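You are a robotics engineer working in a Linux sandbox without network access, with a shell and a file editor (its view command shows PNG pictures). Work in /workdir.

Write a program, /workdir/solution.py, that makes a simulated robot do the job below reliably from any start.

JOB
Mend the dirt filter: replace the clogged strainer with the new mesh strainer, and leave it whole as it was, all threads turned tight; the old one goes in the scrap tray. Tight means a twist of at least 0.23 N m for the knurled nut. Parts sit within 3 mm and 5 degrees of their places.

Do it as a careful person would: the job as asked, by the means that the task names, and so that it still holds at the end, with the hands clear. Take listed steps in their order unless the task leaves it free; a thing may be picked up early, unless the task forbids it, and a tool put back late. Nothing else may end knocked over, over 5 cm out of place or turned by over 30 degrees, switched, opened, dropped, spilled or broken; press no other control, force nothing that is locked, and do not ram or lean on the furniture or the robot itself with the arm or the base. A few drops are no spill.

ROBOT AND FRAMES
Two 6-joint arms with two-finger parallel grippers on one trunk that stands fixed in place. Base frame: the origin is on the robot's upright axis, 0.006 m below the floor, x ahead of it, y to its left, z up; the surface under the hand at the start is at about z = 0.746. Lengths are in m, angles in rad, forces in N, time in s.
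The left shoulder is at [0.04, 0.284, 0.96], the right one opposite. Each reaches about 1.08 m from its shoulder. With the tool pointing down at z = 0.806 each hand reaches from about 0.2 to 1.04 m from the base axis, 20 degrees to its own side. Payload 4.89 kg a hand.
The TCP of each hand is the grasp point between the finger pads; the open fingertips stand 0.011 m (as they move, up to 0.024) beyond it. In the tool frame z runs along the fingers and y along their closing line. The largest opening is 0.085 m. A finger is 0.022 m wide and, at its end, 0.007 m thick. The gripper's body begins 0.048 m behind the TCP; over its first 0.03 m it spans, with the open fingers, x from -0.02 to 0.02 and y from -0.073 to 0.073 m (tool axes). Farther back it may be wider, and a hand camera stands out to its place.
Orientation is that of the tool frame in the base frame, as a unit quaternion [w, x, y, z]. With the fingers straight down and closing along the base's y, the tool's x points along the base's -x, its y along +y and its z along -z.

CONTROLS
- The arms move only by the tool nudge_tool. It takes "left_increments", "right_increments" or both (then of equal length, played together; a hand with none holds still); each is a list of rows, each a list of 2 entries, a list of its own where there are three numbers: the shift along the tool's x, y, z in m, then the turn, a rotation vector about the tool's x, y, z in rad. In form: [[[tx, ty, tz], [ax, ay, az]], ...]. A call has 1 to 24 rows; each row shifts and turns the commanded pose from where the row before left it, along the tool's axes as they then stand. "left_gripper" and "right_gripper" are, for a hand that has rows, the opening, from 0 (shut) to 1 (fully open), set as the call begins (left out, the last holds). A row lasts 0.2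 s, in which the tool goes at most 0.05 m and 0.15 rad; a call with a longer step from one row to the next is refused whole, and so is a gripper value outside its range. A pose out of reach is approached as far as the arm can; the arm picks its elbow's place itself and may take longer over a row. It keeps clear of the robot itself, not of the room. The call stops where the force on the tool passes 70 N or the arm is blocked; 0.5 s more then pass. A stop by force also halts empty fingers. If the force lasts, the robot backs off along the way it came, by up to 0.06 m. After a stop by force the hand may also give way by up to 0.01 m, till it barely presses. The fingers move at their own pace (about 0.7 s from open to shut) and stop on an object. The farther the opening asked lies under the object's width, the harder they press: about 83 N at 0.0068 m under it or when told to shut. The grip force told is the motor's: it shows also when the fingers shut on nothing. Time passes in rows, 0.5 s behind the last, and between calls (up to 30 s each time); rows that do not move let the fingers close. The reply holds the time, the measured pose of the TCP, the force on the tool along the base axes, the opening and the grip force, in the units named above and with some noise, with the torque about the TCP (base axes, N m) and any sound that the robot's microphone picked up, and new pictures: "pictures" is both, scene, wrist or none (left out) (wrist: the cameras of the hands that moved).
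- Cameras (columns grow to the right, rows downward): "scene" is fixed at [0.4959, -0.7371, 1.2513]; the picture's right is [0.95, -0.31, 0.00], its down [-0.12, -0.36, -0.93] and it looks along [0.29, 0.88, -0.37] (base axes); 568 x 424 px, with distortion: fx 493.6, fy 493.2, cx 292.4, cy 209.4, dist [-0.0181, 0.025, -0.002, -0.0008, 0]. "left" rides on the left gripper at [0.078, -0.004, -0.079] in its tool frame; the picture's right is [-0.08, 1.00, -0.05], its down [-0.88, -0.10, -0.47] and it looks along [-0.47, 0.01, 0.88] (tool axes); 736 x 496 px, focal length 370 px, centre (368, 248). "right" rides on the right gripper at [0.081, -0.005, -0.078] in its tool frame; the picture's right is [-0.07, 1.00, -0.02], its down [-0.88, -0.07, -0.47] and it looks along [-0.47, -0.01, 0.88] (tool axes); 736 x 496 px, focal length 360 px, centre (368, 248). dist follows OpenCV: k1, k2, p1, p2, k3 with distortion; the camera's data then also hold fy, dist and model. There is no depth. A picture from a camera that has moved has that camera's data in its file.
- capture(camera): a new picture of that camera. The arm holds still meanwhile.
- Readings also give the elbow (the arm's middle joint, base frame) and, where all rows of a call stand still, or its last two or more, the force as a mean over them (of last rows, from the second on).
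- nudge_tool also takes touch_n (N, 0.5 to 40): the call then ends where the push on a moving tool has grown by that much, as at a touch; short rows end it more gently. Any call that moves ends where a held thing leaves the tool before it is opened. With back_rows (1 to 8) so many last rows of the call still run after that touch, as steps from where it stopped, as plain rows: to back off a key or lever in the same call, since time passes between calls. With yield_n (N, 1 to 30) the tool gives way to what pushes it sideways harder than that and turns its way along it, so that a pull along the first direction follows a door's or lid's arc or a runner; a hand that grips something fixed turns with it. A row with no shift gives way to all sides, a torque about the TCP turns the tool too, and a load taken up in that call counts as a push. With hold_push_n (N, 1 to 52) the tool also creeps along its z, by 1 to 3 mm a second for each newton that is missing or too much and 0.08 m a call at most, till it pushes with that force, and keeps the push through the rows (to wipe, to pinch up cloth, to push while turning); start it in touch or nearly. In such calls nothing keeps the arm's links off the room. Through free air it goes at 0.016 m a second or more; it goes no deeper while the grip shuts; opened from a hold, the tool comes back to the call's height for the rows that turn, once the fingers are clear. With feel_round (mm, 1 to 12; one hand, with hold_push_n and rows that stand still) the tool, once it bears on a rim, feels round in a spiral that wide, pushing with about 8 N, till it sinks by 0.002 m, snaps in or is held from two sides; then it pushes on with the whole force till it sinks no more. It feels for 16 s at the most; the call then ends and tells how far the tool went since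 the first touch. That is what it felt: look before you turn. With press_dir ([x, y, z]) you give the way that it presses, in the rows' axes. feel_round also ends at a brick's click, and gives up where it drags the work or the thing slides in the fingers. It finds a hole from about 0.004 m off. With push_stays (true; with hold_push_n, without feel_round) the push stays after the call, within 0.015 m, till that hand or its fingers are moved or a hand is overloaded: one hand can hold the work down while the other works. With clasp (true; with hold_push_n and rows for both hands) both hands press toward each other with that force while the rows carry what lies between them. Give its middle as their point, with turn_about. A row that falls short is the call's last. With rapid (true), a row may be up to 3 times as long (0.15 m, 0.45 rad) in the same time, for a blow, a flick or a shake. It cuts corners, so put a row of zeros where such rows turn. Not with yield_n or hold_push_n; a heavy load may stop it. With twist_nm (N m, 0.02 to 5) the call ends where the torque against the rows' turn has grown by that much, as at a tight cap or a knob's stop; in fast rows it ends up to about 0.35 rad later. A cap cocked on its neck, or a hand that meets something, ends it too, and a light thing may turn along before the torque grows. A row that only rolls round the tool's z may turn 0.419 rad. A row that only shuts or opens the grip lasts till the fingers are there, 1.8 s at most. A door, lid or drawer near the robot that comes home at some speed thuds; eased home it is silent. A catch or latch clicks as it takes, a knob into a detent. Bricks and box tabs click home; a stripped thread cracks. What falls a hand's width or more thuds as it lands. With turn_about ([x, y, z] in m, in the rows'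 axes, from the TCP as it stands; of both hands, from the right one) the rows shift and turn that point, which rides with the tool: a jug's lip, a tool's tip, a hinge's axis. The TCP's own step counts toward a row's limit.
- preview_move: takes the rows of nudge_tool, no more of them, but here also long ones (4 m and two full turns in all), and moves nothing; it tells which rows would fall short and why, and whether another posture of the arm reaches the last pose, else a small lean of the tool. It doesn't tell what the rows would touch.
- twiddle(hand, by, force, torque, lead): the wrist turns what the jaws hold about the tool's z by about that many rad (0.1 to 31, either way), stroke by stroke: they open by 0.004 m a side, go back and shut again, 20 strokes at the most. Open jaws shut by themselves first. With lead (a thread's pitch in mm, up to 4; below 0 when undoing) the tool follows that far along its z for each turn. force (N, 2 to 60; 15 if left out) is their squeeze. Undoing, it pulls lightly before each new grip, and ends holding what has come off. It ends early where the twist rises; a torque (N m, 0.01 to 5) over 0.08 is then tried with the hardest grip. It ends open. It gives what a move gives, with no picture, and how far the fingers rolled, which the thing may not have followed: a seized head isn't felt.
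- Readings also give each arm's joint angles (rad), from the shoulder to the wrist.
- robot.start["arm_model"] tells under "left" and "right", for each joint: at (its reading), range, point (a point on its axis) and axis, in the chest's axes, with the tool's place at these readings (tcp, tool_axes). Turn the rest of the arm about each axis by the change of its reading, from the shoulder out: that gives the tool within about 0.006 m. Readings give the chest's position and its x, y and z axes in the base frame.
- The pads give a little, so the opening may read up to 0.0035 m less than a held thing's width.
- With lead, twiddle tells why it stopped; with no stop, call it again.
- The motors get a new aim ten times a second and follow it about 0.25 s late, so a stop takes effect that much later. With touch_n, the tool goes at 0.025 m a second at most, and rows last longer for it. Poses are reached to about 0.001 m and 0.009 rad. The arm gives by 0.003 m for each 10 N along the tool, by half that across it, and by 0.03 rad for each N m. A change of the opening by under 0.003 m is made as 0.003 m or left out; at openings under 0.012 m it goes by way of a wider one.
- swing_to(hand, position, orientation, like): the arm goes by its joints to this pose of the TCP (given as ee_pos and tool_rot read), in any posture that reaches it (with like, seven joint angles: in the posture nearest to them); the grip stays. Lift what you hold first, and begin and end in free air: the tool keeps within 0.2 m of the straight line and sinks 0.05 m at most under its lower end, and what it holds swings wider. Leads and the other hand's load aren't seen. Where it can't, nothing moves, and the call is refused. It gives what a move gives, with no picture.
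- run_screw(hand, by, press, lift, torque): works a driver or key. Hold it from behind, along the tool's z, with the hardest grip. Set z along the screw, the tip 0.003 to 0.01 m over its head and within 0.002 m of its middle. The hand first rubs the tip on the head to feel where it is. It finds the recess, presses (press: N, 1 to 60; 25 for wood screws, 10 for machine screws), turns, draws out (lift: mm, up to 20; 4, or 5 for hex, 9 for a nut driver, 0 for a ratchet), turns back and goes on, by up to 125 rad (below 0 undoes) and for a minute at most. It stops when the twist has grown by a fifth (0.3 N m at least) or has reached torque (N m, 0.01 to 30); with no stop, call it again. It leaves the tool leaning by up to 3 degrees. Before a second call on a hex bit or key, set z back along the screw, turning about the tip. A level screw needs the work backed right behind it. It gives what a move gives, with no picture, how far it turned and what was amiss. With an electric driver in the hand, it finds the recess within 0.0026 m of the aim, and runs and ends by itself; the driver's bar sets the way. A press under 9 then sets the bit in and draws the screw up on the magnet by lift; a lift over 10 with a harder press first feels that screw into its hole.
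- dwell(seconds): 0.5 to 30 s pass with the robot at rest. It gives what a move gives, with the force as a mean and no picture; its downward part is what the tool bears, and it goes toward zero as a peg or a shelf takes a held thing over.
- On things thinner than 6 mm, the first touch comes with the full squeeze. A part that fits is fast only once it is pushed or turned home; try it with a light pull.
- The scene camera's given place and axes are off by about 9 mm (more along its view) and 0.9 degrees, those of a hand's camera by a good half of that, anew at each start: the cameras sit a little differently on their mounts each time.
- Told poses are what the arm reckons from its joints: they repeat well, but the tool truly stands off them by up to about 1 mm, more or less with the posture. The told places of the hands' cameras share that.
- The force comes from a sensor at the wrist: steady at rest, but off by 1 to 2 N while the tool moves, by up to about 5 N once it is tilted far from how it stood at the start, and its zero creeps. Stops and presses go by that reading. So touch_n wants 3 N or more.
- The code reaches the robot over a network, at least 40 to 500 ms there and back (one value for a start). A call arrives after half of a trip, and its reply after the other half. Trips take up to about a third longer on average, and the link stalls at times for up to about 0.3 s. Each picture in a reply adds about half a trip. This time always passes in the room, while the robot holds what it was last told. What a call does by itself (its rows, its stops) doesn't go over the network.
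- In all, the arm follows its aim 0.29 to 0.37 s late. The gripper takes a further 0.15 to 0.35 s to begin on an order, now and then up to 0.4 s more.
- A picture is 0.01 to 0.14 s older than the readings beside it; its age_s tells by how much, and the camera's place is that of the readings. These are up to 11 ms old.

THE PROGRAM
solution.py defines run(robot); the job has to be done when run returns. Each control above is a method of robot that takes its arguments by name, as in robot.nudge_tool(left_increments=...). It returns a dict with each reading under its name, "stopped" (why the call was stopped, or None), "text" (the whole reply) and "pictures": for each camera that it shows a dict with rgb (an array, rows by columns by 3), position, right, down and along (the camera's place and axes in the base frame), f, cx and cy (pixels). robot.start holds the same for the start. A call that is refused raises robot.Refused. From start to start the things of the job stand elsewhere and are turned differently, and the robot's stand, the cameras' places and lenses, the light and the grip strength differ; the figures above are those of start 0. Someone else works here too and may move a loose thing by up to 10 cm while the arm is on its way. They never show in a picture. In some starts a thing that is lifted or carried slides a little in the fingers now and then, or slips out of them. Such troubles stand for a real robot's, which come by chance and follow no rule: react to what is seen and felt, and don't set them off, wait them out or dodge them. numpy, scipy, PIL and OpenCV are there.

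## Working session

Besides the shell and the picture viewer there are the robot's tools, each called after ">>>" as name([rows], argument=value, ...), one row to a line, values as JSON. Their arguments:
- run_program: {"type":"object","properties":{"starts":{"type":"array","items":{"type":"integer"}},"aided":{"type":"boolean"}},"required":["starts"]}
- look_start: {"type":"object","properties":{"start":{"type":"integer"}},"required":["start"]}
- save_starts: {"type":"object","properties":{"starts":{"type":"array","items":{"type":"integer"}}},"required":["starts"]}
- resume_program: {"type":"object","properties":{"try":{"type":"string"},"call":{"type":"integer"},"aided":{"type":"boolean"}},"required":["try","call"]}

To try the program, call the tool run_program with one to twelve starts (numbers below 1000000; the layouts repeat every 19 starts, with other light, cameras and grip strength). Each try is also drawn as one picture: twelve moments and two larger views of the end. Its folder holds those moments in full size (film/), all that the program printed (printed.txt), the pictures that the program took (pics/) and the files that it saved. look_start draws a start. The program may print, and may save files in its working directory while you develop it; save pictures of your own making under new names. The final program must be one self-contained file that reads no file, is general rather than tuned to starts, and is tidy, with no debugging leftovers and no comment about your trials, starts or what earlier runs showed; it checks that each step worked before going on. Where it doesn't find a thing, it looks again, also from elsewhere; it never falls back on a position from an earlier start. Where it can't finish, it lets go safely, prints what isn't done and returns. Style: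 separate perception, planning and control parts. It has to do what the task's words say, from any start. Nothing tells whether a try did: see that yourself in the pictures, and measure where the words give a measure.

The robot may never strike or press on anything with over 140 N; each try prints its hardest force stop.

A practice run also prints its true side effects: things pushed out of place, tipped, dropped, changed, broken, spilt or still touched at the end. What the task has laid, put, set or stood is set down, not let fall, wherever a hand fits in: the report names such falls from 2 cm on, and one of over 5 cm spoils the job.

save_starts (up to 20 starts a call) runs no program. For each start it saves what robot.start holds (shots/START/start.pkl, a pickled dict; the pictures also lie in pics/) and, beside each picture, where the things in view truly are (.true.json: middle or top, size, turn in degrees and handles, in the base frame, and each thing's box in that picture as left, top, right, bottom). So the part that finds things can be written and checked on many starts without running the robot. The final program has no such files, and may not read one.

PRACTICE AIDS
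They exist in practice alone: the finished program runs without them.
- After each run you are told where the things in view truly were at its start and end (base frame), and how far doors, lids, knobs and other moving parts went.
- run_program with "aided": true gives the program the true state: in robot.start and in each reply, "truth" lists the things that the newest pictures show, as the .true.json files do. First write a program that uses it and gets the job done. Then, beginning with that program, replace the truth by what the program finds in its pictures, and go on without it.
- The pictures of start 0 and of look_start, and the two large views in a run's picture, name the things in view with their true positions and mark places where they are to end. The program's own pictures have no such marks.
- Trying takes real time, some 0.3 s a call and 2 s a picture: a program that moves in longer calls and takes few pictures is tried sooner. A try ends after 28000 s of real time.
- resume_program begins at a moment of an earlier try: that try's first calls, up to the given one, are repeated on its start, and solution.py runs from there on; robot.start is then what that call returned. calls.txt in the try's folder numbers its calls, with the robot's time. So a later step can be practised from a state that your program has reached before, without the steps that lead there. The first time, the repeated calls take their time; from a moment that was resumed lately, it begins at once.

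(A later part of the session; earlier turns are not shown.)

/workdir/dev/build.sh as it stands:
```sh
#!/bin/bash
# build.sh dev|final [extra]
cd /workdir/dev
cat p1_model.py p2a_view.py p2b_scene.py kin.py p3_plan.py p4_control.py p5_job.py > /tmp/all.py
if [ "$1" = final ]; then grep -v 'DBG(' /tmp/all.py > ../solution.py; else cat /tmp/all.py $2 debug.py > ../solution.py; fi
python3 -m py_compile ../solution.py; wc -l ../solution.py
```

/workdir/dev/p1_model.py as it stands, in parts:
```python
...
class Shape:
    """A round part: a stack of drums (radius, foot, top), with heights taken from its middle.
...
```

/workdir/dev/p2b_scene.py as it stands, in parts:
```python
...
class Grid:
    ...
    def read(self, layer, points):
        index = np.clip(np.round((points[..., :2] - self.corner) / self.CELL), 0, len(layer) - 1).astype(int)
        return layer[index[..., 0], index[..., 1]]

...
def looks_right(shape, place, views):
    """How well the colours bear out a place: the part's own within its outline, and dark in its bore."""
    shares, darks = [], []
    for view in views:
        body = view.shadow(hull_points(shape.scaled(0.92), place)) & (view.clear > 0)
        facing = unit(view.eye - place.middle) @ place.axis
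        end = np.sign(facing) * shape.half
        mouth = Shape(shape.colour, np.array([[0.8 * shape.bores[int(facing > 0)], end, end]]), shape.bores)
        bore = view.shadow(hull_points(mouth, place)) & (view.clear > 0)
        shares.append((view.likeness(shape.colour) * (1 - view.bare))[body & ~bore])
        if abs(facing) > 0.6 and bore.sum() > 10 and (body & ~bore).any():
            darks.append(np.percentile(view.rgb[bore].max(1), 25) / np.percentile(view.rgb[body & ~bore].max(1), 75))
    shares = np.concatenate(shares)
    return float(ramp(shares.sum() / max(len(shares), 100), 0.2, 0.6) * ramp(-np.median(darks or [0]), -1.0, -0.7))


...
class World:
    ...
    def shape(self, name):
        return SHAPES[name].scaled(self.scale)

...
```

```bash
cd /workdir/dev && cat kin.py p3_plan.py
```

```text
# ======================================================================================
# Planning
# ======================================================================================

class Kinematics:
    """Reach and wrist roll of one arm, from the link lengths in its model."""

    ROLL_LIMIT = 2.95

    def __init__(self, start, side):
        model = start["arm_model"][side]
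        origin, axes = np.array(start["chest position"]), np.array(start["chest axes"])
        joints = origin + np.array(model["point"]) @ axes
        tcp = origin + np.array(model["tcp"]) @ axes
        along = np.array(model["tool_axes"][2]) @ axes
        across = np.array(model["axis"][1]) @ axes
        self.base = joints[0]
        self.span = sum(np.linalg.norm(np.cross(joints[b] - joints[a], across))
                        for a, b in ((1, 3), (3, 4)))
        self.hand = (tcp - joints[5]) @ along
        wrist = tcp - self.hand * along
        self.neck = np.linalg.norm(wrist - joints[5])
        self.offset = (wrist - self.base) @ across

    def heading(self, point):
        """Heading of the arm's plane with the wrist over this point."""
        x, y = point[:2] - self.base[:2]
        return np.arctan2(y, x) - np.arcsin(np.clip(self.offset / np.hypot(x, y), -1, 1))

    def posture(self, pos, along):
        """The tool's axes at zero roll, the wrist's place and the place of the forearm's end."""
        wrist = pos - self.hand * along
        across = level(self.heading(wrist) + np.pi / 2)
        out = unit(np.cross(along, across))
        neutral = np.column_stack([-out, np.cross(out, along), along])
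        return neutral, wrist, wrist - self.offset * across - self.neck * out

    def roll(self, pos, rot):
        local = self.posture(pos, rot[:, 2])[0].T @ rot[:, 0]
        return np.arctan2(local[1], local[0])

    def slack(self, pos, rot):
        """How much farther the arm could stretch."""
        return self.span - np.linalg.norm(self.posture(pos, rot[:, 2])[2] - self.base)

    def reaches(self, pos, rot, spare=0.008):
        return spare < self.slack(pos, rot) < 0.55 and abs(self.roll(pos, rot)) < self.ROLL_LIMIT

    def between(self, start, goal, count):
        """Poses along a straight line that roll the wrist the way its joint allows."""
        rolls = self.roll(*start), self.roll(*goal)
        poses = []
        for t in np.linspace(0, 1, count + 1):
            pos = (1 - t) * start[0] + t * goal[0]
            along = unit((1 - t) * start[1][:, 2] + t * goal[1][:, 2])
            poses.append((pos, self.posture(pos, along)[0] @ turn(UP * np.interp(t, (0, 1), rolls))))
        return poses


def hand_spheres(gap):
    """The hand as spheres (x, y, z, radius) in the tool's axes."""
    tip, inner = fingertip(gap), gap / 2
    finger = np.array([(0.007, inner + 0.004, tip - 0.004, 0.004), (0.002, inner + 0.008, tip - 0.009, 0.006),
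                       (0.004, inner + 0.009, tip - 0.023, 0.009), (0.005, inner + 0.016, tip - 0.05, 0.016),
                       (0.003, 0.04 + gap / 5, -0.052, 0.018), (0, 0.02, -0.078, 0.027)])
    body = [(0, 0, -0.11, 0.042), (0, 0, -0.155, 0.045), (0, 0, -0.2, 0.048), (0, 0, -0.25, 0.06),
            (0.087, 0, -0.09, 0.035), (0.055, 0, -0.11, 0.02), (-0.05, 0, -0.11, 0.027)]
    return np.vstack([finger * [x, y, 1, 1] for x, y in product((-1, 1), repeat=2)] + [body])


def carrying(hold, place, like):
    """The tool pose, turned as little as may be from like, that brings a held part to a place."""
    rot = Rotation.align_vectors([place.axis], [like @ hold.axis])[0].as_matrix() @ like
    return place.middle - rot @ hold.middle, rot


@dataclass(frozen=True)
class Grasp:
    pos: np.ndarray
    rot: np.ndarray
    gap: float


class Planner:
    """Chooses poses, spots and ways for one arm among the things on the table."""

    YAWS = sorted(np.radians(np.arange(-180, 180, 15)), key=abs)

    def __init__(self, kin, world):
        self.kin, self.world = kin, world
        self.yaw = kin.heading(world.foot)

    def spheres(self, pos, rot, gap):
        hand = hand_spheres(gap)
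        _, wrist, forearm = self.kin.posture(pos, rot[:, 2])
        neck = forearm + self.kin.offset * level(self.kin.heading(wrist) + np.pi / 2)
        return np.vstack([pos + hand[:, :3] @ rot.T, neck, forearm]), np.append(hand[:, 3], [0.065, 0.065])

    def clearance(self, pos, rot, gap, blocks):
        """The least room between hand and things. The fingertips may come close to flat ground."""
        centres, radii = self.spheres(pos, rot, gap)
        heights, tips = centres[:, 2] - self.world.floor, radii < 0.01

        def above(height):
            room = heights - radii - height
            return np.where(tips & (room > 0.001), room + 0.02, room)

        return min([above(0).min()] + [
            np.maximum(np.hypot(np.maximum(b.away(centres), 0), np.maximum(heights - b.height, 0)) - radii,
                       above(b.height) if b.height < 0.012 else -1).min() for b in blocks])

    def route(self, start, goal, gap, load=None):
        """Poses from one to another, over whatever is in the way. A load is kept low."""
        blocks = self.world.blocks()
        count = 1 + int(np.linalg.norm((goal[0] - start[0])[:2]) / (0.035 if load is None else 0.02)
                        + abs(self.kin.roll(*goal) - self.kin.roll(*start)) / 0.28
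                        + np.linalg.norm(goal[1][:, 2] - start[1][:, 2]) / 0.14)
        poses, heights = self.kin.between(start, goal, count), []
        for pos, rot in poses:
            centres, radii = self.spheres(pos, rot, gap)
            if load is not None:
                centres, radii = np.vstack([centres, pos + load @ rot.T]), np.append(radii, np.zeros(len(load)))
            under = np.full(len(radii), 0.1 if load is None else 0.004)
            for block in blocks:
                under = np.where(block.away(centres) < radii + 0.027, np.maximum(under, block.height), under)
            rise = (self.world.floor + under + 0.007 + radii - centres[:, 2]).max()
            heights.append(pos[2] + (max(rise, 0) if load is None else rise))
        heights = np.minimum(np.maximum.accumulate(heights), np.maximum.accumulate(heights[::-1])[::-1])
        way = [(at_height(start[0], max(heights[0], start[0][2])), start[1])]
        for (a, a_rot), (b, b_rot), low, high in zip(poses, poses[1:], heights, heights[1:]):
            if high > max(low, way[-1][0][2]) + 0.02:
                way.append((at_height(a, high - 0.005), a_rot))
            if low > high + 0.02:
                way.append((at_height(b, low - 0.005), b_rot))
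            way.append((at_height(b, high), b_rot))
        return way

    def outlook(self, target, height, yaw=0.0, back=0.0):
        """A pose in reach whose camera sees the target, from about this high and this far back."""
        yaw = self.yaw + yaw
        pos = at_height(target - back * level(yaw), self.world.floor + height)
        return within_reach(self.kin, pos, pointing_down(yaw))

    def grip_height(self, name):
        """How far above a part's middle the TCP stands in a straight grasp."""
        shape, scale = self.world.shape(name), self.world.scale
        if name.endswith("strainer"):
            return (ROD_TOP - SEAT[name]) * scale - PALM + 0.005 - shape.half
        tips = shape.half - 0.024 if name == "bowl" else shape.drums[-1, 1] + 0.003
        return tips + fingertip(shape.width)

    def grasp_at(self, name, place, rot, spare=0.018):
        """The grasp of a part with the tool turned so, the fingertips clear of what the part rests on."""
        shape, along = self.world.shape(name), rot[:, 2]
        tip = fingertip(shape.width)
        if -along @ place.axis > 0.85:
            contact = shape.half - 0.005
            depth = self.grip_height(name) - contact
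        else:
            contact, depth = shape.drums[-1, 1:].mean() + 0.001 * (len(shape.drums) > 1), tip - 0.012
            if shape.half > 0.02:
                contact = np.sign(-along @ place.axis) * max(0, shape.depth(turn_to_down(along) @ -place.axis) - 0.05)
        pos = place.middle + contact * place.axis - depth * along
        lowest = pos[2] + tip * along[2] - 0.011 * abs(rot[2, 0])
        short = place.middle[2] - shape.depth(place.axis) + 0.002 - lowest
        return Grasp(pos + max(short, 0) * UP, rot, min(shape.width + spare, JAW_MAX))

    def grasps(self, name, place, leans=(0.0,)):
        """Grasps of a loose part that are clear and in reach, the roomiest and straightest first."""
        blocks = self.world.blocks(without=name)
        if abs(place.axis[2]) > 0.995:
            yaws = [self.yaw + yaw for yaw in self.YAWS]
        else:
            heading = np.arctan2(place.axis[1], place.axis[0])
            yaws = [heading, heading + np.pi]
        rated = []
        for lean, yaw, spare in product(leans, yaws, (0.018, 0.008)):
            grasp = self.grasp_at(name, place, pointing_down(yaw, lean), spare)
            if all(self.kin.reaches(grasp.pos + lift * UP, grasp.rot) for lift in (0, 0.11)):
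                room = self.clearance(grasp.pos, grasp.rot, grasp.gap, blocks)
                cost = 0.02 * abs(lean) - 0.002 * np.cos(yaw - self.yaw) - 0.4 * spare - min(room, 0.012)
                if room > 0.0005:
                    rated.append((cost, grasp))
        return [grasp for _, grasp in sorted(rated, key=lambda pair: pair[0])]

    def set_down_pose(self, name, hold, spot, axis, like, yaws=YAWS):
        """A clear pose in reach that rests the held part on a spot with its axis this way; or None."""
        shape, blocks = self.world.shape(name), self.world.blocks(without=name)
        rot = carrying(hold, Place(spot, axis), like)[1]
        for yaw in yaws:
            turned = turn(UP * yaw) @ rot
            pos = spot + shape.depth(axis) * UP - turned @ hold.middle
            if (all(self.kin.reaches(pos + lift * UP, turned, 0.012) for lift in (0, 0.11))
                    and self.clearance(pos, turned, shape.width + 0.018, blocks) > 0.008):
                return pos, turned
        return None

    def free_spots(self, name, near):
        """Spots on the table with room round them, close to a point and well within reach, the best first."""
        world, cells = self.world, self.world.grid.points
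        room = np.min([block.away(cells) for block in world.blocks(without=name)], 0) - world.shape(name).radius
        edge = world.grid.inset(ndimage.binary_fill_holes(world.table | (room < 0.02)))
        stretch = np.linalg.norm((cells - self.kin.base)[..., :2], axis=-1) - self.kin.span
        cost = (np.linalg.norm((cells - near)[..., :2], axis=-1) + 3 * np.maximum(0.06 - room, 0)
                + np.maximum(0.15 - edge, 0) + 1.5 * np.maximum(stretch + 0.02, 0))
        cost[(room < 0.035) | (edge < 0.06) | ~world.table] = np.inf
        for _ in range(25):
            best = np.unravel_index(cost.argmin(), cost.shape)
            if np.isfinite(cost[best]):
                yield cells[best]
                cost[np.linalg.norm(cells - cells[best], axis=-1) < 0.05] = np.inf

    def parking_pose(self, name, hold, near, like, axis=UP):
        poses = (self.set_down_pose(name, hold, spot, axis, like) for spot in self.free_spots(name, near))
        return next(filter(None, poses), None)

    def tray_pose(self, name, hold, like):
        """The pose that stands the held part in the tray, or else lays it there; or None."""
        tray, now = self.world.tray, like @ hold.axis
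        nearer = unit(at_height(self.kin.base - tray.foot, 0))
        axes = [UP] if now[2] > 0.7 else [UP, unit(at_height(now, 0))]
        poses = (self.set_down_pose(name, hold, tray.foot + shift * nearer + TRAY_FLOOR * UP, axis, like)
                 for axis in axes for shift in (0, 0.012))
        return next(filter(None, poses), None)


def turn_to_down(direction):
    return Rotation.align_vectors([-UP], [direction])[0].as_matrix()


def within_reach(kin, pos, rot):
    """The pose, or one drawn back toward the arm's base and leaning out, that the arm can take."""
    for _ in range(60):
        outward = unit(at_height(pos - kin.base, 0))
        if kin.slack(pos, rot) < 0.015:
            pos = pos - 0.01 * outward
            if rot[2, 2] < -0.9:
                rot = turn(0.025 * np.cross(outward, UP)) @ rot
        elif np.linalg.norm((pos - kin.base)[:2]) < 0.36:
            pos = pos + 0.01 * outward
        elif abs(kin.roll(pos, rot)) > kin.ROLL_LIMIT - 0.05:
            rot = rot @ turn(-0.1 * np.sign(kin.roll(pos, rot)) * UP)
    return pos, rot
```

```bash
cd /workdir/dev && cat p4_control.py debug.py
```

```text
# ======================================================================================
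# Control
# ======================================================================================

class Slipped(Trouble):
    """The held part has left the fingers."""


class Arm:
    """Moves one arm to absolute poses, keeping track of the pose it was last told."""

    GIVE = 0.0003
    PLAY = 0.0012
    STILL = (np.zeros(3), np.zeros(3))

    def __init__(self, robot, side):
        self.robot, self.side = robot, side
        self.kin = Kinematics(robot.start, side)
        self._read(robot.start)
        self.aim, self.aim_rot = self.pos, self.rot

    def _read(self, reply):
        def get(name):
            return reply.get(f"{self.side}_{name}")

        self.pos = np.array(get("ee_pos"), float)
        self.rot = Rotation.from_quat(np.roll(get("tool_rot"), -1)).as_matrix()
        self.force = np.array(get("mean force") or get("force"), float)
        self.twist = float(np.dot(get("torque"), self.rot[:, 2]))
        self.gap, self.squeeze = get("finger_gap"), get("grip_force")

    def _send(self, rows, gap=None, **options):
        """Play rows of (shift, turn). Tells whether a touch or twist ended them early."""
        options[f"{self.side}_increments"] = [[shift.tolist(), spin.tolist()] for shift, spin in rows]
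        if gap is not None:
            options[f"{self.side}_gripper"] = float(np.clip(gap / JAW_MAX, 0, 1))
        reply = self.robot.nudge_tool(**options)
        self._read(reply)
        for shift, spin in rows:
            self.aim = self.aim + self.aim_rot @ shift
            self.aim_rot = self.aim_rot @ turn(spin)
        stopped = reply["stopped"] or ""
        short = "out of reach" in reply["text"]
        unloaded = self.pos - self.GIVE * self.force
        if short or "now the measured one" in stopped:
            self.aim, self.aim_rot = self.pos, self.rot
        elif stopped:
            way = unit(self.aim_rot @ rows[-1][0])
            self.aim = self.aim + way * ((self.pos - self.aim) @ way)
        self.aim = unloaded + np.clip(self.aim - unloaded, -self.PLAY, self.PLAY)
        if "left the tool" in stopped:
            raise Slipped("the part slipped out of the fingers")
        if short or "passed its limit" in stopped or "blocked" in stopped:
            raise Trouble(f"the {self.side} arm did not get to its aim")
        return bool(stopped)

    def follow(self, poses, step=0.04, gap=None, **options):
        """Pass through poses, by at most step metres a row. Tells whether a touch or twist ended the move."""
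        rows, last = [], (self.aim, self.aim_rot)
        for pose in poses:
            count = max(1, int(np.ceil(np.linalg.norm(pose[0] - last[0]) / step)))
            while True:
                line = self.kin.between(last, pose, count)
                leg = [(a_rot.T @ (b - a), rotvec(a_rot.T @ b_rot)) for (a, a_rot), (b, b_rot) in zip(line, line[1:])]
                rolled = abs(self.kin.roll(*pose) - self.kin.roll(*last)) / count
                if rolled < 0.3 and max(np.linalg.norm(spin) for _, spin in leg) < 0.145:
                    break
                count += 1 + count // 8
            rows, last = rows + leg, pose
        return any(self._send(rows[i:i + 24], gap, **options) for i in range(0, len(rows), 24))

    def move(self, pos, rot=None, **options):
        return self.follow([(pos, self.aim_rot if rot is None else rot)], **options)

    def to_height(self, z, **options):
        return self.move(at_height(self.aim, z), **options)

    def move_exactly(self, pos, rot, step=0.02):
        """Go to a pose and work off what the joints' friction leaves sideways."""
        self.move(pos, rot, step=step)
        for _ in range(4):
            miss = at_height(pos - self.pos, 0)
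            if np.linalg.norm(miss) < 0.0004:
                break
            self.move(self.aim + 0.6 * miss)

    def screw(self, centre, angle, pitch, rate=0.14, **options):
        """Turn clockwise round an upright axis, sinking with a thread. Tells whether a twist ended the turn."""
        angles = np.linspace(0, angle, int(np.ceil(abs(angle) / rate)) + 1)[1:]
        return self.follow([(centre + turn(-UP * a) @ (self.aim - centre) - UP * pitch * a / (2 * np.pi),
                             turn(-UP * a) @ self.aim_rot) for a in angles], **options)

    def roll_to(self, roll):
        """Roll the wrist alone."""
        angle = roll - self.roll_now()
        count = int(abs(angle) / 0.4) + 1
        self._send([(np.zeros(3), UP * angle / count)] * count)

    def feel_down(self, force, width):
        """Bear down and feel round in a spiral till the load sinks."""
        self._send([self.STILL] * 3, hold_push_n=force, feel_round=width, press_dir=(-self.aim_rot[2]).tolist())

    def view(self, mount):
        self.rest()
        picture = self.robot.capture(camera=self.side)["pictures"][self.side]
        return View(picture, mount, self.pos, self.rot, self.gap)

    def roll_now(self):
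        return self.kin.roll(self.aim, self.aim_rot)

    def jaws(self, gap):
        self._send([self.STILL], gap)

    def rest(self):
        """Stand still for a steady reading."""
        self._send([self.STILL] * 2)


import pickle as _pk, time as _time
class _Spy:
    """dev only: logs truth and saves pictures with the tool pose"""
    def __init__(s, robot):
        s.r=robot; s.start=dict(robot.start); s.Refused=robot.Refused; s.n=0; s.T={}; s.log=[]
        if 'right_ee_pos' not in s.start or 'arm_model' not in s.start:
            s.start.update({k:v for k,v in robot.dwell(seconds=0.5).items() if k!='pictures'}); s.start.setdefault('arm_model',_ARM_MODEL)
        s.last=s.start; s.upd(s.start)
    def upd(s,r):
        for t in r.get('truth') or []:
            if 'centre' in t: s.T[t['name']]=t
    def nudge_tool(s,**k):
        r=s.r.nudge_tool(**k); s.last=r; s.n+=1
        st=r['stopped'] or ''
        if r.get('heard') or (st and 'as was asked' not in st and 'amount asked' not in st) or 'out of reach' in r['text']:
            DBG('  !! call',r['right_ee_pos'],st[:90],r.get('heard'),[l[:200] for l in r['text'].split('\n') if 'out of reach' in l])
        s.log.append('%d t%.1f p%s f%s tz%s gap%s %s %s | %s'%(s.n,r['time'],r['right_ee_pos'],r['right_force'],r['right_torque'][2],r['right_finger_gap'],r['right_grip_force'],{a:(b if 'incr' not in a else len(b)) for a,b in k.items()},st[:70]))
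        return r
    def dwell(s,**k):
        s.n+=1; s.last=s.r.dwell(**k); return s.last
    def capture(s,**k):
        r=s.r.capture(**k); s.n+=1; s.upd(r)
        p=dict(r['pictures'][k['camera']]); p['rgb']=cv2.imencode('.png',p['rgb'])[1]
        _pk.dump(dict(cam=k['camera'],pic=p,last={a:b for a,b in s.last.items() if a.startswith('right') or a=='time'},truth=dict(s.T),seen=[t['name'] for t in r.get('truth') or []]),open('cap_%04d.pkl'%s.n,'wb'))
        return r
_NAMES={'nut':'knurled nut','ring':'magnet ring','bowl':'filter bowl','insert':'swirl insert','old strainer':'clogged strainer','new strainer':'mesh strainer'}
def DBG(*a,check=None):
    t=' '.join(('%.4g'%x if isinstance(x,float) else str(x.round(1 if abs(x).max()>1.5 else 4)) if isinstance(x,np.ndarray) else str(x)) for x in a)
    if check and check[1] is not None and _NAMES[check[0]] in SPY.T:
        T=SPY.T[_NAMES[check[0]]]; t+='  ERR %s tilt %.0f/%s'%(((check[1].middle-T['centre'])*1000).round(1),np.degrees(check[1].tilt),T['tilt'])
    t='[%d %.0fs] '%(SPY.n,SPY.last['time'])+t
    SPY.log.append('## '+t); open('dbg.txt','a').write(t+'\n')
_run=run
def run(robot):
    global SPY
    np.set_printoptions(suppress=True,precision=4,linewidth=200)
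    SPY=_Spy(robot)
    try: _run(SPY)
    finally: open('log.txt','w').write('\n'.join(SPY.log))
_ARM_MODEL= {'left': {'at': [0.14713, -0.02059, 0.00017, 1.63799, 1.61443, 1.56416, 0.15219], 'range': [[-2.96706, 2.96706], [-1.65806, 1.95477], [0.0, 0.0], [0.03491, 2.86234], [-1.15192, 4.76475], [-2.96706, 2.96706], [-3.05433, 3.05433]], 'point': [[0.06, 0.42, 0.0], [0.0398, 0.2835, 0.0], [0.0398, 0.2835, 0.0], [0.0503, 0.4144, 0.4249], [0.4377, 0.357, 0.4066], [0.4191, 0.2314, 0.4066], [0.5176, 0.2161, 0.3063]], 'axis': [[0.0, 0.0, -1.0], [0.1465, 0.9892, 0.0], [0.0, 0.0, 0.0], [0.1465, 0.9892, 0.0], [-0.1465, -0.9892, 0.0], [0.9892, -0.1465, -0.003], [0.004, 0.0061, 1.0]], 'slides': [False, False, False, False, False, False, False], 'tcp': [0.517, 0.2152, 0.1643], 'tool_axes': [[-1.0, -0.0051, 0.004], [-0.0051, 1.0, -0.0061], [-0.004, -0.0061, -1.0]]}, 'right': {'at': [0.00855, 0.13998, 0.0, 1.39557, 1.53694, 1.56957, 0.00942], 'range': [[-2.96706, 2.96706], [-1.65806, 1.95477], [0.0, 0.0], [0.03491, 2.86234], [-1.15192, 4.76475], [-2.96706, 2.96706], [-3.05433, 3.05433]], 'point': [[0.06, -0.42, 0.0], [0.0588, -0.282, 0.0], [0.0588, -0.282, 0.0], [0.1192, -0.4125, 0.4208], [0.511, -0.4091, 0.4346], [0.5099, -0.2821, 0.4346], [0.61, -0.2811, 0.3348]], 'axis': [[0.0, 0.0, 1.0], [-0.0086, 1.0, 0.0], [0.0, 0.0, 0.0], [-0.0086, 1.0, 0.0], [0.0086, -1.0, 0.0], [-1.0, -0.0086, -0.0013], [0.0013, 0.0013, -1.0]], 'slides': [False, False, False, False, False, False, False], 'tcp': [0.6102, -0.281, 0.1927], 'tool_axes': [[-1.0, 0.0009, -0.0013], [0.0009, 1.0, 0.0013], [0.0013, 0.0013, -1.0]]}}
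```

```bash
cd /workdir/dev && cat p5_job.py
```

```text
# ======================================================================================
# The job
# ======================================================================================

PITCH = 0.0015
STROKE = 2.8
TIGHT = 0.5
TRIES = 8


class Lost(Trouble):
    """A thing is nowhere to be seen, or cannot be got at."""


class Eyes:
    """Takes the hand camera to where it sees things, and keeps the world up to date."""

    def __init__(self, robot, arm, other):
        self.arm, self.mount = arm, Mount()
        views = [View(robot.start["pictures"][a.side], Mount(), a.pos, a.rot, a.gap) for a in (arm, other)]
        other.move(other.kin.base + [0.36, 0.16, 0.2], pointing_down(0.5))
        top = self.spot_filter(views)
        top, views = self.circle_nut(top)
        self.world = World(top - (SEAT["nut"] + 2 * SHAPES["nut"].half) * UP, 1.0)
        self.measure_filter(top, views)
        self.planner = Planner(arm.kin, self.world)
        views += self.look_over(self.world.foot)
        self.world.plate = find_plate(views, self.world.foot, self.world.scale)
        self.world.survey(views)
        self.nut_top = top[2]
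        self.search("new strainer", self.world.foot, views[-3:] + views[3:7])

    def spot_filter(self, views):
        """The nut's top, roughly, from the first pictures and as many more as it takes."""
        height = max(self.arm.pos[2], self.arm.kin.base[2] + 0.15)
        for x, y in ((0.55, -0.08), (0.68, -0.02), (0.6, -0.2), (0.5, 0.05), (0.72, -0.15), (0.55, 0.2), (0.6, -0.4)):
            self.arm.move(*within_reach(self.arm.kin, np.array([x, y, height]), pointing_down()), gap=JAW_MAX)
            views.append(self.arm.view(self.mount))
            top = find_nut_top(views)
            if top is not None:
                return top
        raise Lost("the filter is not to be seen")

    def circle_nut(self, top):
        """Look at the nut from all round, to learn just where it is and how the camera sits."""
        heading, views = self.arm.kin.heading(top), []
        for yaw, lean, sway, height in ((0, 0.35, 0, 0.09), (0, 0.1, 0.35, 0.06), (0, 0.1, -0.35, 0.06),
                                        (-2.6, 0, 0, 0.04), (-1.3, 0, 0, 0.04), (1.3, 0, 0, 0.04),
                                        (2.6, 0, 0, 0.04), (0, 0.35, 0, 0.035), (0, 0, 0, 0.025)):
            rot = turn(level(heading) * sway) @ pointing_down(heading + yaw, lean)
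            self.arm.move(*within_reach(self.arm.kin, top + height * UP, rot))
            views.append(self.arm.view(self.mount))
            if len(views) == 3:
                top, _ = calibrate(self.mount, views, top)
        top, miss = calibrate(self.mount, views, top)
        DBG("calib", top, miss, self.mount.error * 1000)
        if miss > 1.5:
            raise Lost("the views of the nut do not agree")
        return top, [view.anew() for view in views]

    def measure_filter(self, top, views):
        """The filter's size, and so the table's height, from the width of the nut."""
        nut = SHAPES["nut"]
        self.arm.move(top + 0.012 * UP, pointing_down(self.arm.kin.heading(top)), gap=nut.width + 0.02)
        self.arm.jaws(0.92 * nut.width - 0.002)
        scale = (self.arm.gap + 0.0002) / nut.width
        self.arm.jaws(JAW_MAX)
        self.arm.to_height(top[2] + 0.04)
        if not 0.85 < scale < 1.15:
            raise Lost("the nut is not between the fingers")
        self.world = World(top - ((SEAT["nut"] + 2 * nut.half) * scale + 0.0007) * UP, scale)
        self.world.plate = find_plate(views, self.world.foot, scale)
        self.world.leaflet = None

    def look_from(self, pose, gap=JAW_MAX):
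        arm = self.arm
        way = self.planner.route((arm.aim, arm.aim_rot), pose, JAW_MAX)
        if way[0][0][2] > arm.aim[2] + 0.002:
            arm.move(*within_reach(arm.kin, *way[0]))
        arm.follow([within_reach(arm.kin, *pose) for pose in way[1:]], gap=gap)
        return arm.view(self.mount)

    def look_over(self, point):
        """Three views from high up, which between them show the table all round a point."""
        across = level(self.planner.yaw + np.pi / 2)
        return [self.look_from(self.planner.outlook(point + side * across, 0.32, back=back))
                for side, back in ((0.13, 0.06), (0, 0.17), (-0.12, 0.0))]

    def look_round(self, point):
        """Three close views of a point from different sides."""
        return [self.look_from(self.planner.outlook(point, 0.13, yaw, 0.025)) for yaw in (2.1, -2.1, 0)]

    def search_stations(self, near):
        """Where to look for a thing: first near a point, then all over the table."""
        world = self.world
        ring = [world.foot + 0.3 * level(self.planner.yaw + a) for a in np.radians([180, -120, -60, 0, 60, 120])]
        return [near] + sorted(ring, key=lambda point: np.linalg.norm(point - near))

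    def search(self, name, near, views=None):
        """Find a part whose place is not known, on the rod or on the table."""
        world = self.world
        world.loose.pop(name, None)
        for station in [near] * bool(views) + self.search_stations(near):
            views = views or self.look_over(station)
            world.survey(views)
            place, sure = world.find(name, views)
            DBG("search", name, place, sure)
            views = None
            if sure > 0.2:
                place, sure = world.find(name, self.look_round(place.middle), place.middle)
                DBG("closer", name, place, sure, check=(name, place))
            if sure > FAIRLY_SURE:
                world.loose[name] = self.settled(name, place)
                return
        raise Lost(f"the {name} is not to be found")

    def settled(self, name, place):
        """The place with a part that is all but flat on the table taken as just so."""
        shape, axis = self.world.shape(name), place.axis
        if shape.reversible and axis[2] < 0:
            axis = -axis
        if abs(axis[2]) > 0.992 and place.middle[2] - shape.half < self.world.floor + 0.0025:
            return Place(at_height(place.middle, self.world.floor + shape.half), np.sign(axis[2]) * UP)
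        return Place(place.middle, axis)

    def height_on_rod(self, name):
        """How far above its seat the part is on the rod, or None if it is not there."""
        world = self.world
        shape, seat = world.shape(name), world.seat(name)
        view = self.look_from((at_height(world.foot, world.rod_top + 0.03), pointing_down(self.planner.yaw)))
        place, sure = find_on_rod(shape, [view], seat, world.rod_top + 0.012 - seat.middle[2] - shape.half + 0.008)
        DBG("on rod", name, (place.middle[2] - seat.middle[2]) * 1000, sure, check=(name, place))
        return place.middle[2] - seat.middle[2] if sure > FAIRLY_SURE else None

    def check_table(self):
        """Look over the table, and find again whatever is no longer where it was."""
        world = self.world
        gone = world.gone(self.look_from(self.planner.outlook(world.foot, 0.32, back=0.13)))
        if "leaflet" in gone:
            world.leaflet = find_leaflet(self.look_over(world.foot), world.grid) or world.leaflet
        if "tray" in gone or not world.tray:
            self.find_tray()
        for name in set(gone) & set(world.loose):
            self.search(name, world.loose[name].middle)
        if gone: DBG("gone", gone)

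    def find_tray(self):
        world = self.world
        near, world.tray = world.tray.foot if world.tray else world.foot, None
        views = []
        for station in self.search_stations(near):
            views += self.look_over(station)
            world.survey(views)
            if world.tray:
                return
        raise Lost("the scrap tray is not to be found")


class Hands:
    """Picks parts up, carries them and sets them down."""

    def __init__(self, arm, eyes):
        self.arm, self.eyes, self.world, self.planner = arm, eyes, eyes.world, eyes.planner
        self.held = self.hold = self.seen_hold = None

    def load_place(self):
        return self.hold.from_tool(self.arm.pos, self.arm.rot)

    def travel(self, pos, rot, gap=None):
        """Go to above a pose, as low as what stands about allows."""
        arm = self.arm
        load = hull_points(self.world.shape(self.held), self.hold) if self.held else None
        way = self.planner.route((arm.aim, arm.aim_rot), (pos, rot), max(arm.gap, gap or 0), load)
        step = 0.025 if self.held else 0.04
        if way[0][0][2] > arm.aim[2] + 0.001:
            arm.move(*way[0], step=step)
        arm.follow(way[1:], step, gap)

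    def feel_table(self):
        """Touch the table, for its exact height and so the filter's size."""
        world, arm = self.world, self.arm
        spot = next(self.planner.free_spots("bowl", world.foot))
        gap = SHAPES["nut"].width
        self.travel(spot, pointing_down(self.planner.yaw), gap)
        arm.to_height(spot[2] + fingertip(gap) + 0.015)
        if not arm.to_height(spot[2] + fingertip(gap) - 0.015, step=0.002, touch_n=4):
            raise Lost("the table is not where the pictures put it")
        floor = arm.pos[2] - fingertip(arm.gap)
        world.set_floor(floor, (self.eyes.nut_top - 0.0007 - floor) / (SEAT["nut"] + 2 * SHAPES["nut"].half))
        DBG("table", floor, spot[2], world.scale, world.tray, world.leaflet)

    def close_on(self, name, place, squeeze=0.005):
        """Shut the fingers on a part, check its width and see how it sits in them."""
        arm, shape = self.arm, self.world.shape(name)
        arm.jaws(shape.width - squeeze)
        view = arm.view(self.eyes.mount)
        if abs(arm.gap - shape.width) > 0.003 or arm.squeeze < 8:
            DBG("missed", name, arm.gap, arm.squeeze)
            arm.jaws(shape.width + 0.012)
            raise Trouble(f"the fingers missed the {name}")
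        fitted, share, _ = fit_place(shape, place, [view], reaches=(6, 3, 2))
        place = fitted if share > FAIRLY_SURE else place
        self.held, self.hold = name, place.in_tool(arm.pos, arm.rot)
        self.seen_hold, _ = find_in_hand(shape, view, self.hold)
        self.world.lift(name)
        DBG("hold", name, self.hold.middle * 1000, round(share, 2), "seen", (self.seen_hold.middle - self.hold.middle) * 1000, self.seen_hold.axis[0], arm.gap, arm.squeeze, check=(name, place))

    def check_hold(self):
        """See whether the held part has slid or turned in the fingers, and allow for it."""
        shape, view = self.world.shape(self.held), self.arm.view(self.eyes.mount)
        if self.arm.squeeze < 3:
            raise Slipped(f"the {self.held} is no longer in the fingers")
        seen, share = max((find_in_hand(shape, view, self.seen_hold, wide) for wide in (False, True)),
                          key=lambda fit: fit[1] + 0.05 * (np.linalg.norm(fit[0].middle - self.seen_hold.middle) < 5e-4))
        shift, tilt = seen.middle - self.seen_hold.middle, seen.axis - self.seen_hold.axis
        slid = np.linalg.norm(shift) > 0.0005 or np.linalg.norm(tilt) > 0.015
        if slid and share > 0.4:
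            self.hold, self.seen_hold = Place(self.hold.middle + shift, unit(self.hold.axis + tilt)), seen
        DBG("SLID" if slid else "in hand", self.held, shift * 1000, np.degrees(np.linalg.norm(tilt)), share, check=(self.held, self.load_place()))
        return slid

    def take_from_rod(self, name, rot, lift=0.0):
        """Grip a part that is on the rod, this far above its seat."""
        place = Place(self.world.seat(name).middle + lift * UP, UP)
        grasp = self.planner.grasp_at(name, place, rot)
        self.travel(grasp.pos, grasp.rot, grasp.gap)
        if self.arm.move(grasp.pos, grasp.rot, step=0.005, touch_n=6):
            raise Trouble(f"the hand met something on its way to the {name}")
        self.arm.move_exactly(grasp.pos, grasp.rot)
        self.close_on(name, place)

    def draw_off(self):
        """Lift the held part straight off the rod."""
        foot = self.load_place().middle[2] - self.world.shape(self.held).half
        self.arm.to_height(self.arm.pos[2] + self.world.rod_top + 0.007 - foot, step=0.012)

    def pick_up(self, name, grasp):
        """Grip a loose part, watching on the way down that it is still there."""
        arm, world = self.arm, self.world
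        shape, place = world.shape(name), world.loose[name]
        hold = place.in_tool(grasp.pos, grasp.rot)
        self.travel(grasp.pos, grasp.rot, grasp.gap)
        over = place.middle[2] + shape.depth(-place.axis) + fingertip(grasp.gap) + 0.015
        for height in (min(over, arm.aim[2]), grasp.pos[2], grasp.pos[2]):
            views = world.unhidden([arm.view(self.eyes.mount)], place.middle, name)
            place, sure = find_shifted(shape, views, place)
            DBG("approach", name, sure, check=(name, place))
            pos = at_height(place.middle - grasp.rot @ hold.middle, height)
            if sure < FAIRLY_SURE or arm.move(pos, grasp.rot, step=0.005, touch_n=5):
                self.eyes.search(name, world.loose[name].middle)
                raise Trouble(f"the {name} was not where it had been")
            world.loose[name] = place
        arm.move_exactly(pos, grasp.rot)
        self.close_on(name, place)

    def let_go(self):
        self.arm.jaws(self.arm.gap + 0.006)
        self.arm.jaws(self.arm.gap + 0.01)
        self.held = None

    def set_down(self, pose):
        """Carry the held part to a pose, lower it till it rests and let go."""
        arm, name = self.arm, self.held
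        if pose is None:
            raise Lost(f"there is no room to set the {name} down")
        goal = self.hold.from_tool(*pose)
        self.travel(*pose)
        if self.check_hold():
            pose = carrying(self.hold, goal, pose[1])
        arm.move(pose[0] + 0.008 * UP, pose[1], step=0.02)
        touched = arm.move(pose[0] - 0.008 * UP, step=0.002, touch_n=4)
        place = self.load_place()
        DBG("set down", name, touched, (arm.pos - pose[0]) * 1000, place.middle)
        if not touched:
            raise Trouble(f"the {name} found nothing to rest on")
        self.let_go()
        self.world.loose[name] = Place(at_height(place.middle, goal.middle[2]), goal.axis)
        arm.move(arm.aim - 0.03 * arm.aim_rot[:, 2], step=0.015)

    def park(self, axis=UP):
        self.set_down(self.planner.parking_pose(self.held, self.hold, self.load_place().middle, self.arm.aim_rot, axis))

    def put_on_rod(self, lift=0.0, slack=0.0015, like=None):
        """Thread the held part on the rod and push it down to this far above its seat."""
        arm, world, shape = self.arm, self.world, self.world.shape(self.held)
        home = world.seat(self.held).middle[2] + lift

        def pose(z):
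            return carrying(self.hold, Place(at_height(world.foot, z), UP), arm.aim_rot if like is None else like)

        above = world.rod_top + shape.half + 0.007
        if np.linalg.norm((self.load_place().middle - world.foot)[:2]) > 0.004:
            self.travel(*pose(above))
            for _ in range(3):
                arm.move_exactly(*pose(above))
                if not self.check_hold():
                    break
            arm.move_exactly(*pose(above - 0.004))
        for attempt in range(6):
            touched = arm.to_height(pose(home - 0.004)[0][2], step=0.004, touch_n=7)
            short = self.load_place().middle[2] - home
            DBG("push", self.held, touched, round(short * 1000, 1), (self.load_place().middle - world.foot)[:2] * 1000, arm.force)
            if short < slack:
                return
            if attempt % 2 == 0:
                arm.feel_down(8, 4)
            else:
                arm.to_height(arm.aim[2] + 0.004)
                self.check_hold()
                arm.move_exactly(*pose(self.load_place().middle[2]))
        raise Trouble(f"the {self.held} does not go down the rod")


class Job:
    """The steps of the repair, each tried again if it goes wrong."""

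    def __init__(self, robot):
        self.robot, self.arm = robot, Arm(robot, "right")
        self.eyes = self.hands = self.world = self.planner = None

    def steps(self):
        yield "find the filter, the new strainer and the tray", None, self.look_about
        for name in ("nut", "ring", "bowl", "insert"):
            yield f"take the {name} off", name, self.take_off
        yield "put the clogged strainer in the scrap tray", "old strainer", self.scrap
        for name in ("new strainer", "insert", "bowl", "ring"):
            yield f"fit the {name}", name, self.fit
        yield "screw the nut on tight", "nut", self.screw_on

    def look_about(self, _):
        self.eyes = Eyes(self.robot, self.arm, Arm(self.robot, "left"))
        self.hands, self.world, self.planner = Hands(self.arm, self.eyes), self.eyes.world, self.eyes.planner
        self.hands.feel_table()

    def persist(self, name, step):
        for attempt in range(TRIES if name else 1):
            try:
                if attempt:
                    self.recover(name)
                return step(name)
            except Lost:
                raise
            except Trouble as trouble:
                print(f"{trouble}")
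        raise Lost("it went wrong too often")

    def recover(self, name):
        """Get back to an empty hand, with the part's place known."""
        hands, world = self.hands, self.world
        near = self.arm.pos
        if hands.held and self.arm.squeeze > 3:
            if np.linalg.norm((hands.load_place().middle - world.foot)[:2]) < 0.015:
                hands.draw_off()
            hands.park()
        hands.held = None
        if name not in world.loose and name not in world.stack:
            self.robot.dwell(seconds=3)
            if self.eyes.height_on_rod(name) is not None:
                world.stack.append(name)
            else:
                self.eyes.search(name, near)

    def height_on_rod(self, name):
        lift = self.eyes.height_on_rod(name)
        if lift is None:
            self.world.lift(name)
            raise Trouble(f"the {name} is not to be seen on the rod")
        return lift

    def take_off(self, name):
        if name not in self.world.stack:
            self.stand_up(name)
            return
        self.eyes.check_table()
        lift = self.height_on_rod(name)
        if name == "ring" and abs(lift) < 0.004:
            self.world.scale += lift / (SEAT[name] + 2 * SHAPES[name].half)
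            lift = 0.0
        if name == "nut":
            self.unscrew(lift)
        else:
            self.hands.take_from_rod(name, pointing_down(self.planner.yaw), lift)
        self.hands.draw_off()
        self.hands.park()

    def scrap(self, name):
        world, planner, hands = self.world, self.planner, self.hands
        self.eyes.check_table()

        def suits_tray(place, grasp):
            return planner.tray_pose(name, place.in_tool(grasp.pos, grasp.rot), grasp.rot)

        if name in world.stack:
            lift, seat = self.height_on_rod(name), world.seat(name)
            rots = [pointing_down(planner.yaw, lean) for lean in (0, 0.15, 0.3, 0.45)]
            rots = [rot for rot in rots if suits_tray(seat, planner.grasp_at(name, seat, rot))] + rots
            hands.take_from_rod(name, rots[0], lift)
            hands.draw_off()
        else:
            grasps = planner.grasps(name, world.loose[name], spread(0.75, 0.15))
            grasp = next((grasp for grasp in grasps if suits_tray(world.loose[name], grasp)), None)
            if grasp is None:
                raise Lost(f"no grasp gets the {name} to the tray")
            hands.pick_up(name, grasp)
        hands.set_down(planner.tray_pose(name, hands.hold, self.arm.aim_rot))
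        place = world.loose.pop(name)
        self.eyes.find_tray()
        view = self.eyes.look_from(planner.outlook(place.middle, 0.16))
        place, sure = find_shifted(world.shape(name), [view], place)
        world.loose[name] = place
        DBG("in tray", sure, world.tray.away(place.middle), check=(name, place))
        if sure < FAIRLY_SURE:
            self.eyes.search(name, place.middle)
        if world.tray.away(world.loose[name].middle) > -0.012:
            raise Trouble(f"the {name} is not in the tray")

    def stand_up(self, name):
        """See to it that a loose part stands upright where the hand can take it from straight above."""
        world, planner = self.world, self.planner
        for _ in range(4):
            place = world.loose[name]
            if place.tilt < 0.01 and world.plate.away(place.middle) > 0 and planner.grasps(name, place):
                return
            raise Lost("fallen")

    def fetch(self, name):
        self.eyes.check_table()
        self.stand_up(name)
        self.hands.pick_up(name, self.planner.grasps(name, self.world.loose[name])[0])

    def fit(self, name):
        if name in self.world.stack:
            self.hands.take_from_rod(name, pointing_down(self.planner.yaw), self.height_on_rod(name))
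        else:
            self.fetch(name)
        self.hands.put_on_rod()
        self.hands.let_go()
        self.world.stack.append(name)
        if abs(self.height_on_rod(name)) > 0.002:
            raise Trouble(f"the {name} is not down on its seat")

    def grip_nut(self, lift, roll, squeeze):
        """Take a fresh grip on the nut, this far above its seat, with the wrist at this roll."""
        arm, shape = self.arm, self.world.shape("nut")
        pos = self.world.seat("nut").middle + (max(lift, 0.0015) + self.planner.grip_height("nut")) * UP
        rot = arm.kin.posture(pos, -UP)[0] @ turn(UP * roll)
        arm.jaws(shape.width + 0.012)
        arm.roll_to(roll)
        arm.move_exactly(pos, rot)
        arm.jaws(shape.width - squeeze)

    def nut_is_fast(self):
        """Pull lightly to feel whether the thread holds the nut."""
        arm = self.arm
        arm.rest()
        start = arm.pos[2]
        arm.to_height(start + 0.003)
        rise = arm.pos[2] - start
        if rise < 0.0015:
            arm.to_height(start)
        return rise < 0.0015

    def unscrew(self, lift):
        arm, world = self.arm, self.world
        for stroke in range(14):
            self.grip_nut(lift, STROKE, 0.005 if stroke else 0.008)
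            start = arm.pos[2]
            self.hands.close_on("nut", Place(world.seat("nut").middle + lift * UP, UP), 0.005 if stroke else 0.008)
            arm.screw(world.foot, -2 * STROKE, PITCH * world.scale)
            lift += arm.pos[2] - start
            if not self.nut_is_fast():
                return
            self.hands.held = None
            world.stack.append("nut")
        raise Trouble("the nut does not come off")

    def start_thread(self):
        """Set the nut on the rod and turn it till the thread holds it. Gives its height above its seat."""
        arm, world, hands = self.arm, self.world, self.hands
        self.fetch("nut")
        seat = world.seat("nut")
        like = arm.kin.posture(seat.middle, -UP)[0] @ turn(-UP * STROKE)
        hands.put_on_rod(0.007 * world.scale, 0.002, like)
        arm.to_height(arm.pos[2] - 0.0015)
        arm.screw(world.foot, 2 * STROKE, PITCH * world.scale, twist_nm=0.3)
        lift = hands.load_place().middle[2] - seat.middle[2]
        DBG("thread", lift, arm.roll_now(), arm.force)
        if not self.nut_is_fast():
            raise Trouble("the nut's thread has not caught")
        hands.let_go()
        world.stack.append("nut")
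        return lift

    def tighten(self, lift):
        """Turn the nut by small steps with a hard grip. Gives the twist that it then bears at rest."""
        arm = self.arm
        self.grip_nut(lift, 0.0, 0.008)
        arm.rest()
        idle = arm.twist
        for _ in range(30):
            arm.screw(self.world.foot, 0.012, 0.0)
            if idle - arm.twist >= TIGHT:
                arm.rest()
                if idle - arm.twist >= TIGHT:
                    break
        DBG("tighten", _, idle, arm.twist)
        return min(idle, 0.05) - arm.twist

    def screw_on(self, name):
        arm, world = self.arm, self.world
        lift = self.height_on_rod(name) if name in world.stack else self.start_thread()
        twist = 0.0
        for _ in range(14):
            self.grip_nut(lift, -STROKE, 0.004)
            start = arm.pos[2]
            stopped = arm.screw(world.foot, 2 * STROKE, PITCH * world.scale, 0.14 if lift > 0.003 else 0.07, twist_nm=0.2)
            lift += arm.pos[2] - start
            DBG("stroke", round(lift * 1000, 1), stopped, arm.roll_now(), arm.force, arm.twist)
            if stopped or lift < -0.001:
                twist = self.tighten(lift)
                if twist > 0.8 * TIGHT:
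                    break
        arm.jaws(world.shape(name).width + 0.012)
        if twist < 0.8 * TIGHT:
            raise Trouble("the nut does not come tight")
        if self.height_on_rod(name) > 0.002:
            self.unscrew(lift)
            raise Trouble("the nut binds above its seat")
        print(f"The nut is on its seat and bore {twist:.2f} N m.")

    def withdraw(self):
        """Set down what is still held, open the hand and take it out of the way."""
        arm = self.arm
        if self.hands and self.hands.held and arm.squeeze > 3:
            arm.to_height(self.world.floor, step=0.005, touch_n=5)
        arm.jaws(arm.gap + 0.015)
        if self.planner:
            self.eyes.look_from(self.planner.outlook(self.world.foot, 0.34, back=0.2))


def run(robot):
    job = Job(robot)
    steps = list(job.steps())
    try:
        while steps:
            job.persist(*steps[0][1:])
            steps.pop(0)
        print("The filter is mended.")
    except (Trouble, robot.Refused) as trouble:
        print(f"Stopped: {trouble}. Not done: {'; '.join(step[0] for step in steps)}.")
    try:
        job.withdraw()
    except (Trouble, robot.Refused) as trouble:
        print(f"The hand could not be withdrawn: {trouble}.")
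```

```bash
cd /workdir/dev && python3 - <<'E'
s=open('p2b_scene.py').read()
s=s.replace("mouth = Shape(shape.colour, np.array([[0.8 * shape.bores[int(facing > 0)], end, end]]), shape.bores)","mouth = replace(shape, drums=np.array([[0.8 * shape.bores[int(facing > 0)], end, end]]))")
open('p2b_scene.py','w').write(s)
E
./build.sh dev; cat load.py lib.py
```

```text
1805 ../solution.py
import pickle,glob,cv2,numpy as np
from scipy.spatial.transform import Rotation
def load(f):
    d=pickle.load(open(f,'rb')); d['pic']['rgb']=cv2.imdecode(d['pic']['rgb'],cv2.IMREAD_COLOR); d['file']=f
    l=d['last']; d['pos']=np.array(l['right_ee_pos']); d['rot']=Rotation.from_quat(np.roll(l['right_tool_rot'],-1)).as_matrix(); d['gap']=l['right_finger_gap']
    return d
def caps(run): return [load(f) for f in sorted(glob.glob(f'/workdir/runs/{run}/cap_*.pkl'))]
def sheet(ims,cols,out,sc=1.0):
    ims=[cv2.resize(i,None,fx=sc,fy=sc,interpolation=cv2.INTER_AREA if sc<1 else cv2.INTER_CUBIC) for i in ims]
    h=max(i.shape[0] for i in ims); w=max(i.shape[1] for i in ims)
    M=np.zeros((-(-len(ims)//cols)*h,cols*w,3),np.uint8)
    for k,i in enumerate(ims): M[k//cols*h:k//cols*h+i.shape[0],k%cols*w:k%cols*w+i.shape[1]]=i if i.ndim==3 else i[...,None]
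    cv2.imwrite('/workdir/pics/'+out,M[...,::-1])
import glob,os
from load import *
for f in ['p1_model.py','p2a_view.py','p2b_scene.py','kin.py','p3_plan.py']:
    if os.path.exists('/workdir/dev/'+f): exec(compile(open('/workdir/dev/'+f).read(),'/workdir/dev/'+f,'exec'))
np.set_printoptions(suppress=True,precision=4,linewidth=200)
def mk(d,m): return View(d['pic'],m,d['pos'],d['rot'],d['gap'])
def draw(v,items,raw,sc=2):
    im=cv2.resize((raw*(0.6+0.4*v.clear[...,None])+(1-v.clear[...,None])*[0,40,0]).astype(np.uint8),None,fx=sc,fy=sc,interpolation=cv2.INTER_CUBIC)
    for sh,pl in items:
        p,n,k=visible_edges(sh,pl,v)
        for q,kk in zip(v.project(p),k): cv2.circle(im,tuple(((q+0.5)*sc-0.5).round().astype(int).tolist()),1,[(0,255,0),(0,255,255),(255,0,255)][kk],-1)
    return im
```

>>> run_program(starts=[21], aided=true)

```text
start 21: the program ran to its end; ended at 764 s after 308 calls; force stops 0; side effects: none; picture: runs/016_start21/film.png
truly, at the start (base frame, m): mesh strainer middle [0.515, -0.237, 0.782], turned -13.0 degrees; filter bowl middle [0.633, -0.093, 0.841], turned -95.0 degrees; magnet ring middle [0.633, -0.093, 0.893], turned -95.0 degrees; knurled nut middle [0.633, -0.093, 0.909], turned -95.0 degrees; scrap tray top [0.628, 0.135, 0.754], turned -92.0 degrees
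truly, at the end (base frame, m): mesh strainer middle [0.515, -0.237, 0.782], turned -13.0 degrees; filter bowl middle [0.633, -0.093, 0.841], turned -95.0 degrees; magnet ring middle [0.633, -0.093, 0.893], turned -95.0 degrees; knurled nut middle [0.512, -0.095, 0.758], turned -95.0 degrees; scrap tray top [0.628, 0.135, 0.754], turned -92.0 degrees
the ring is not to be seen on the rod
Stopped: the ring is not to be found. Not done: take the ring off; take the bowl off; take the insert off; put the clogged strainer in the scrap tray; fit the new strainer; fit the insert; fit the bowl; fit the ring; screw the nut on tight.
```

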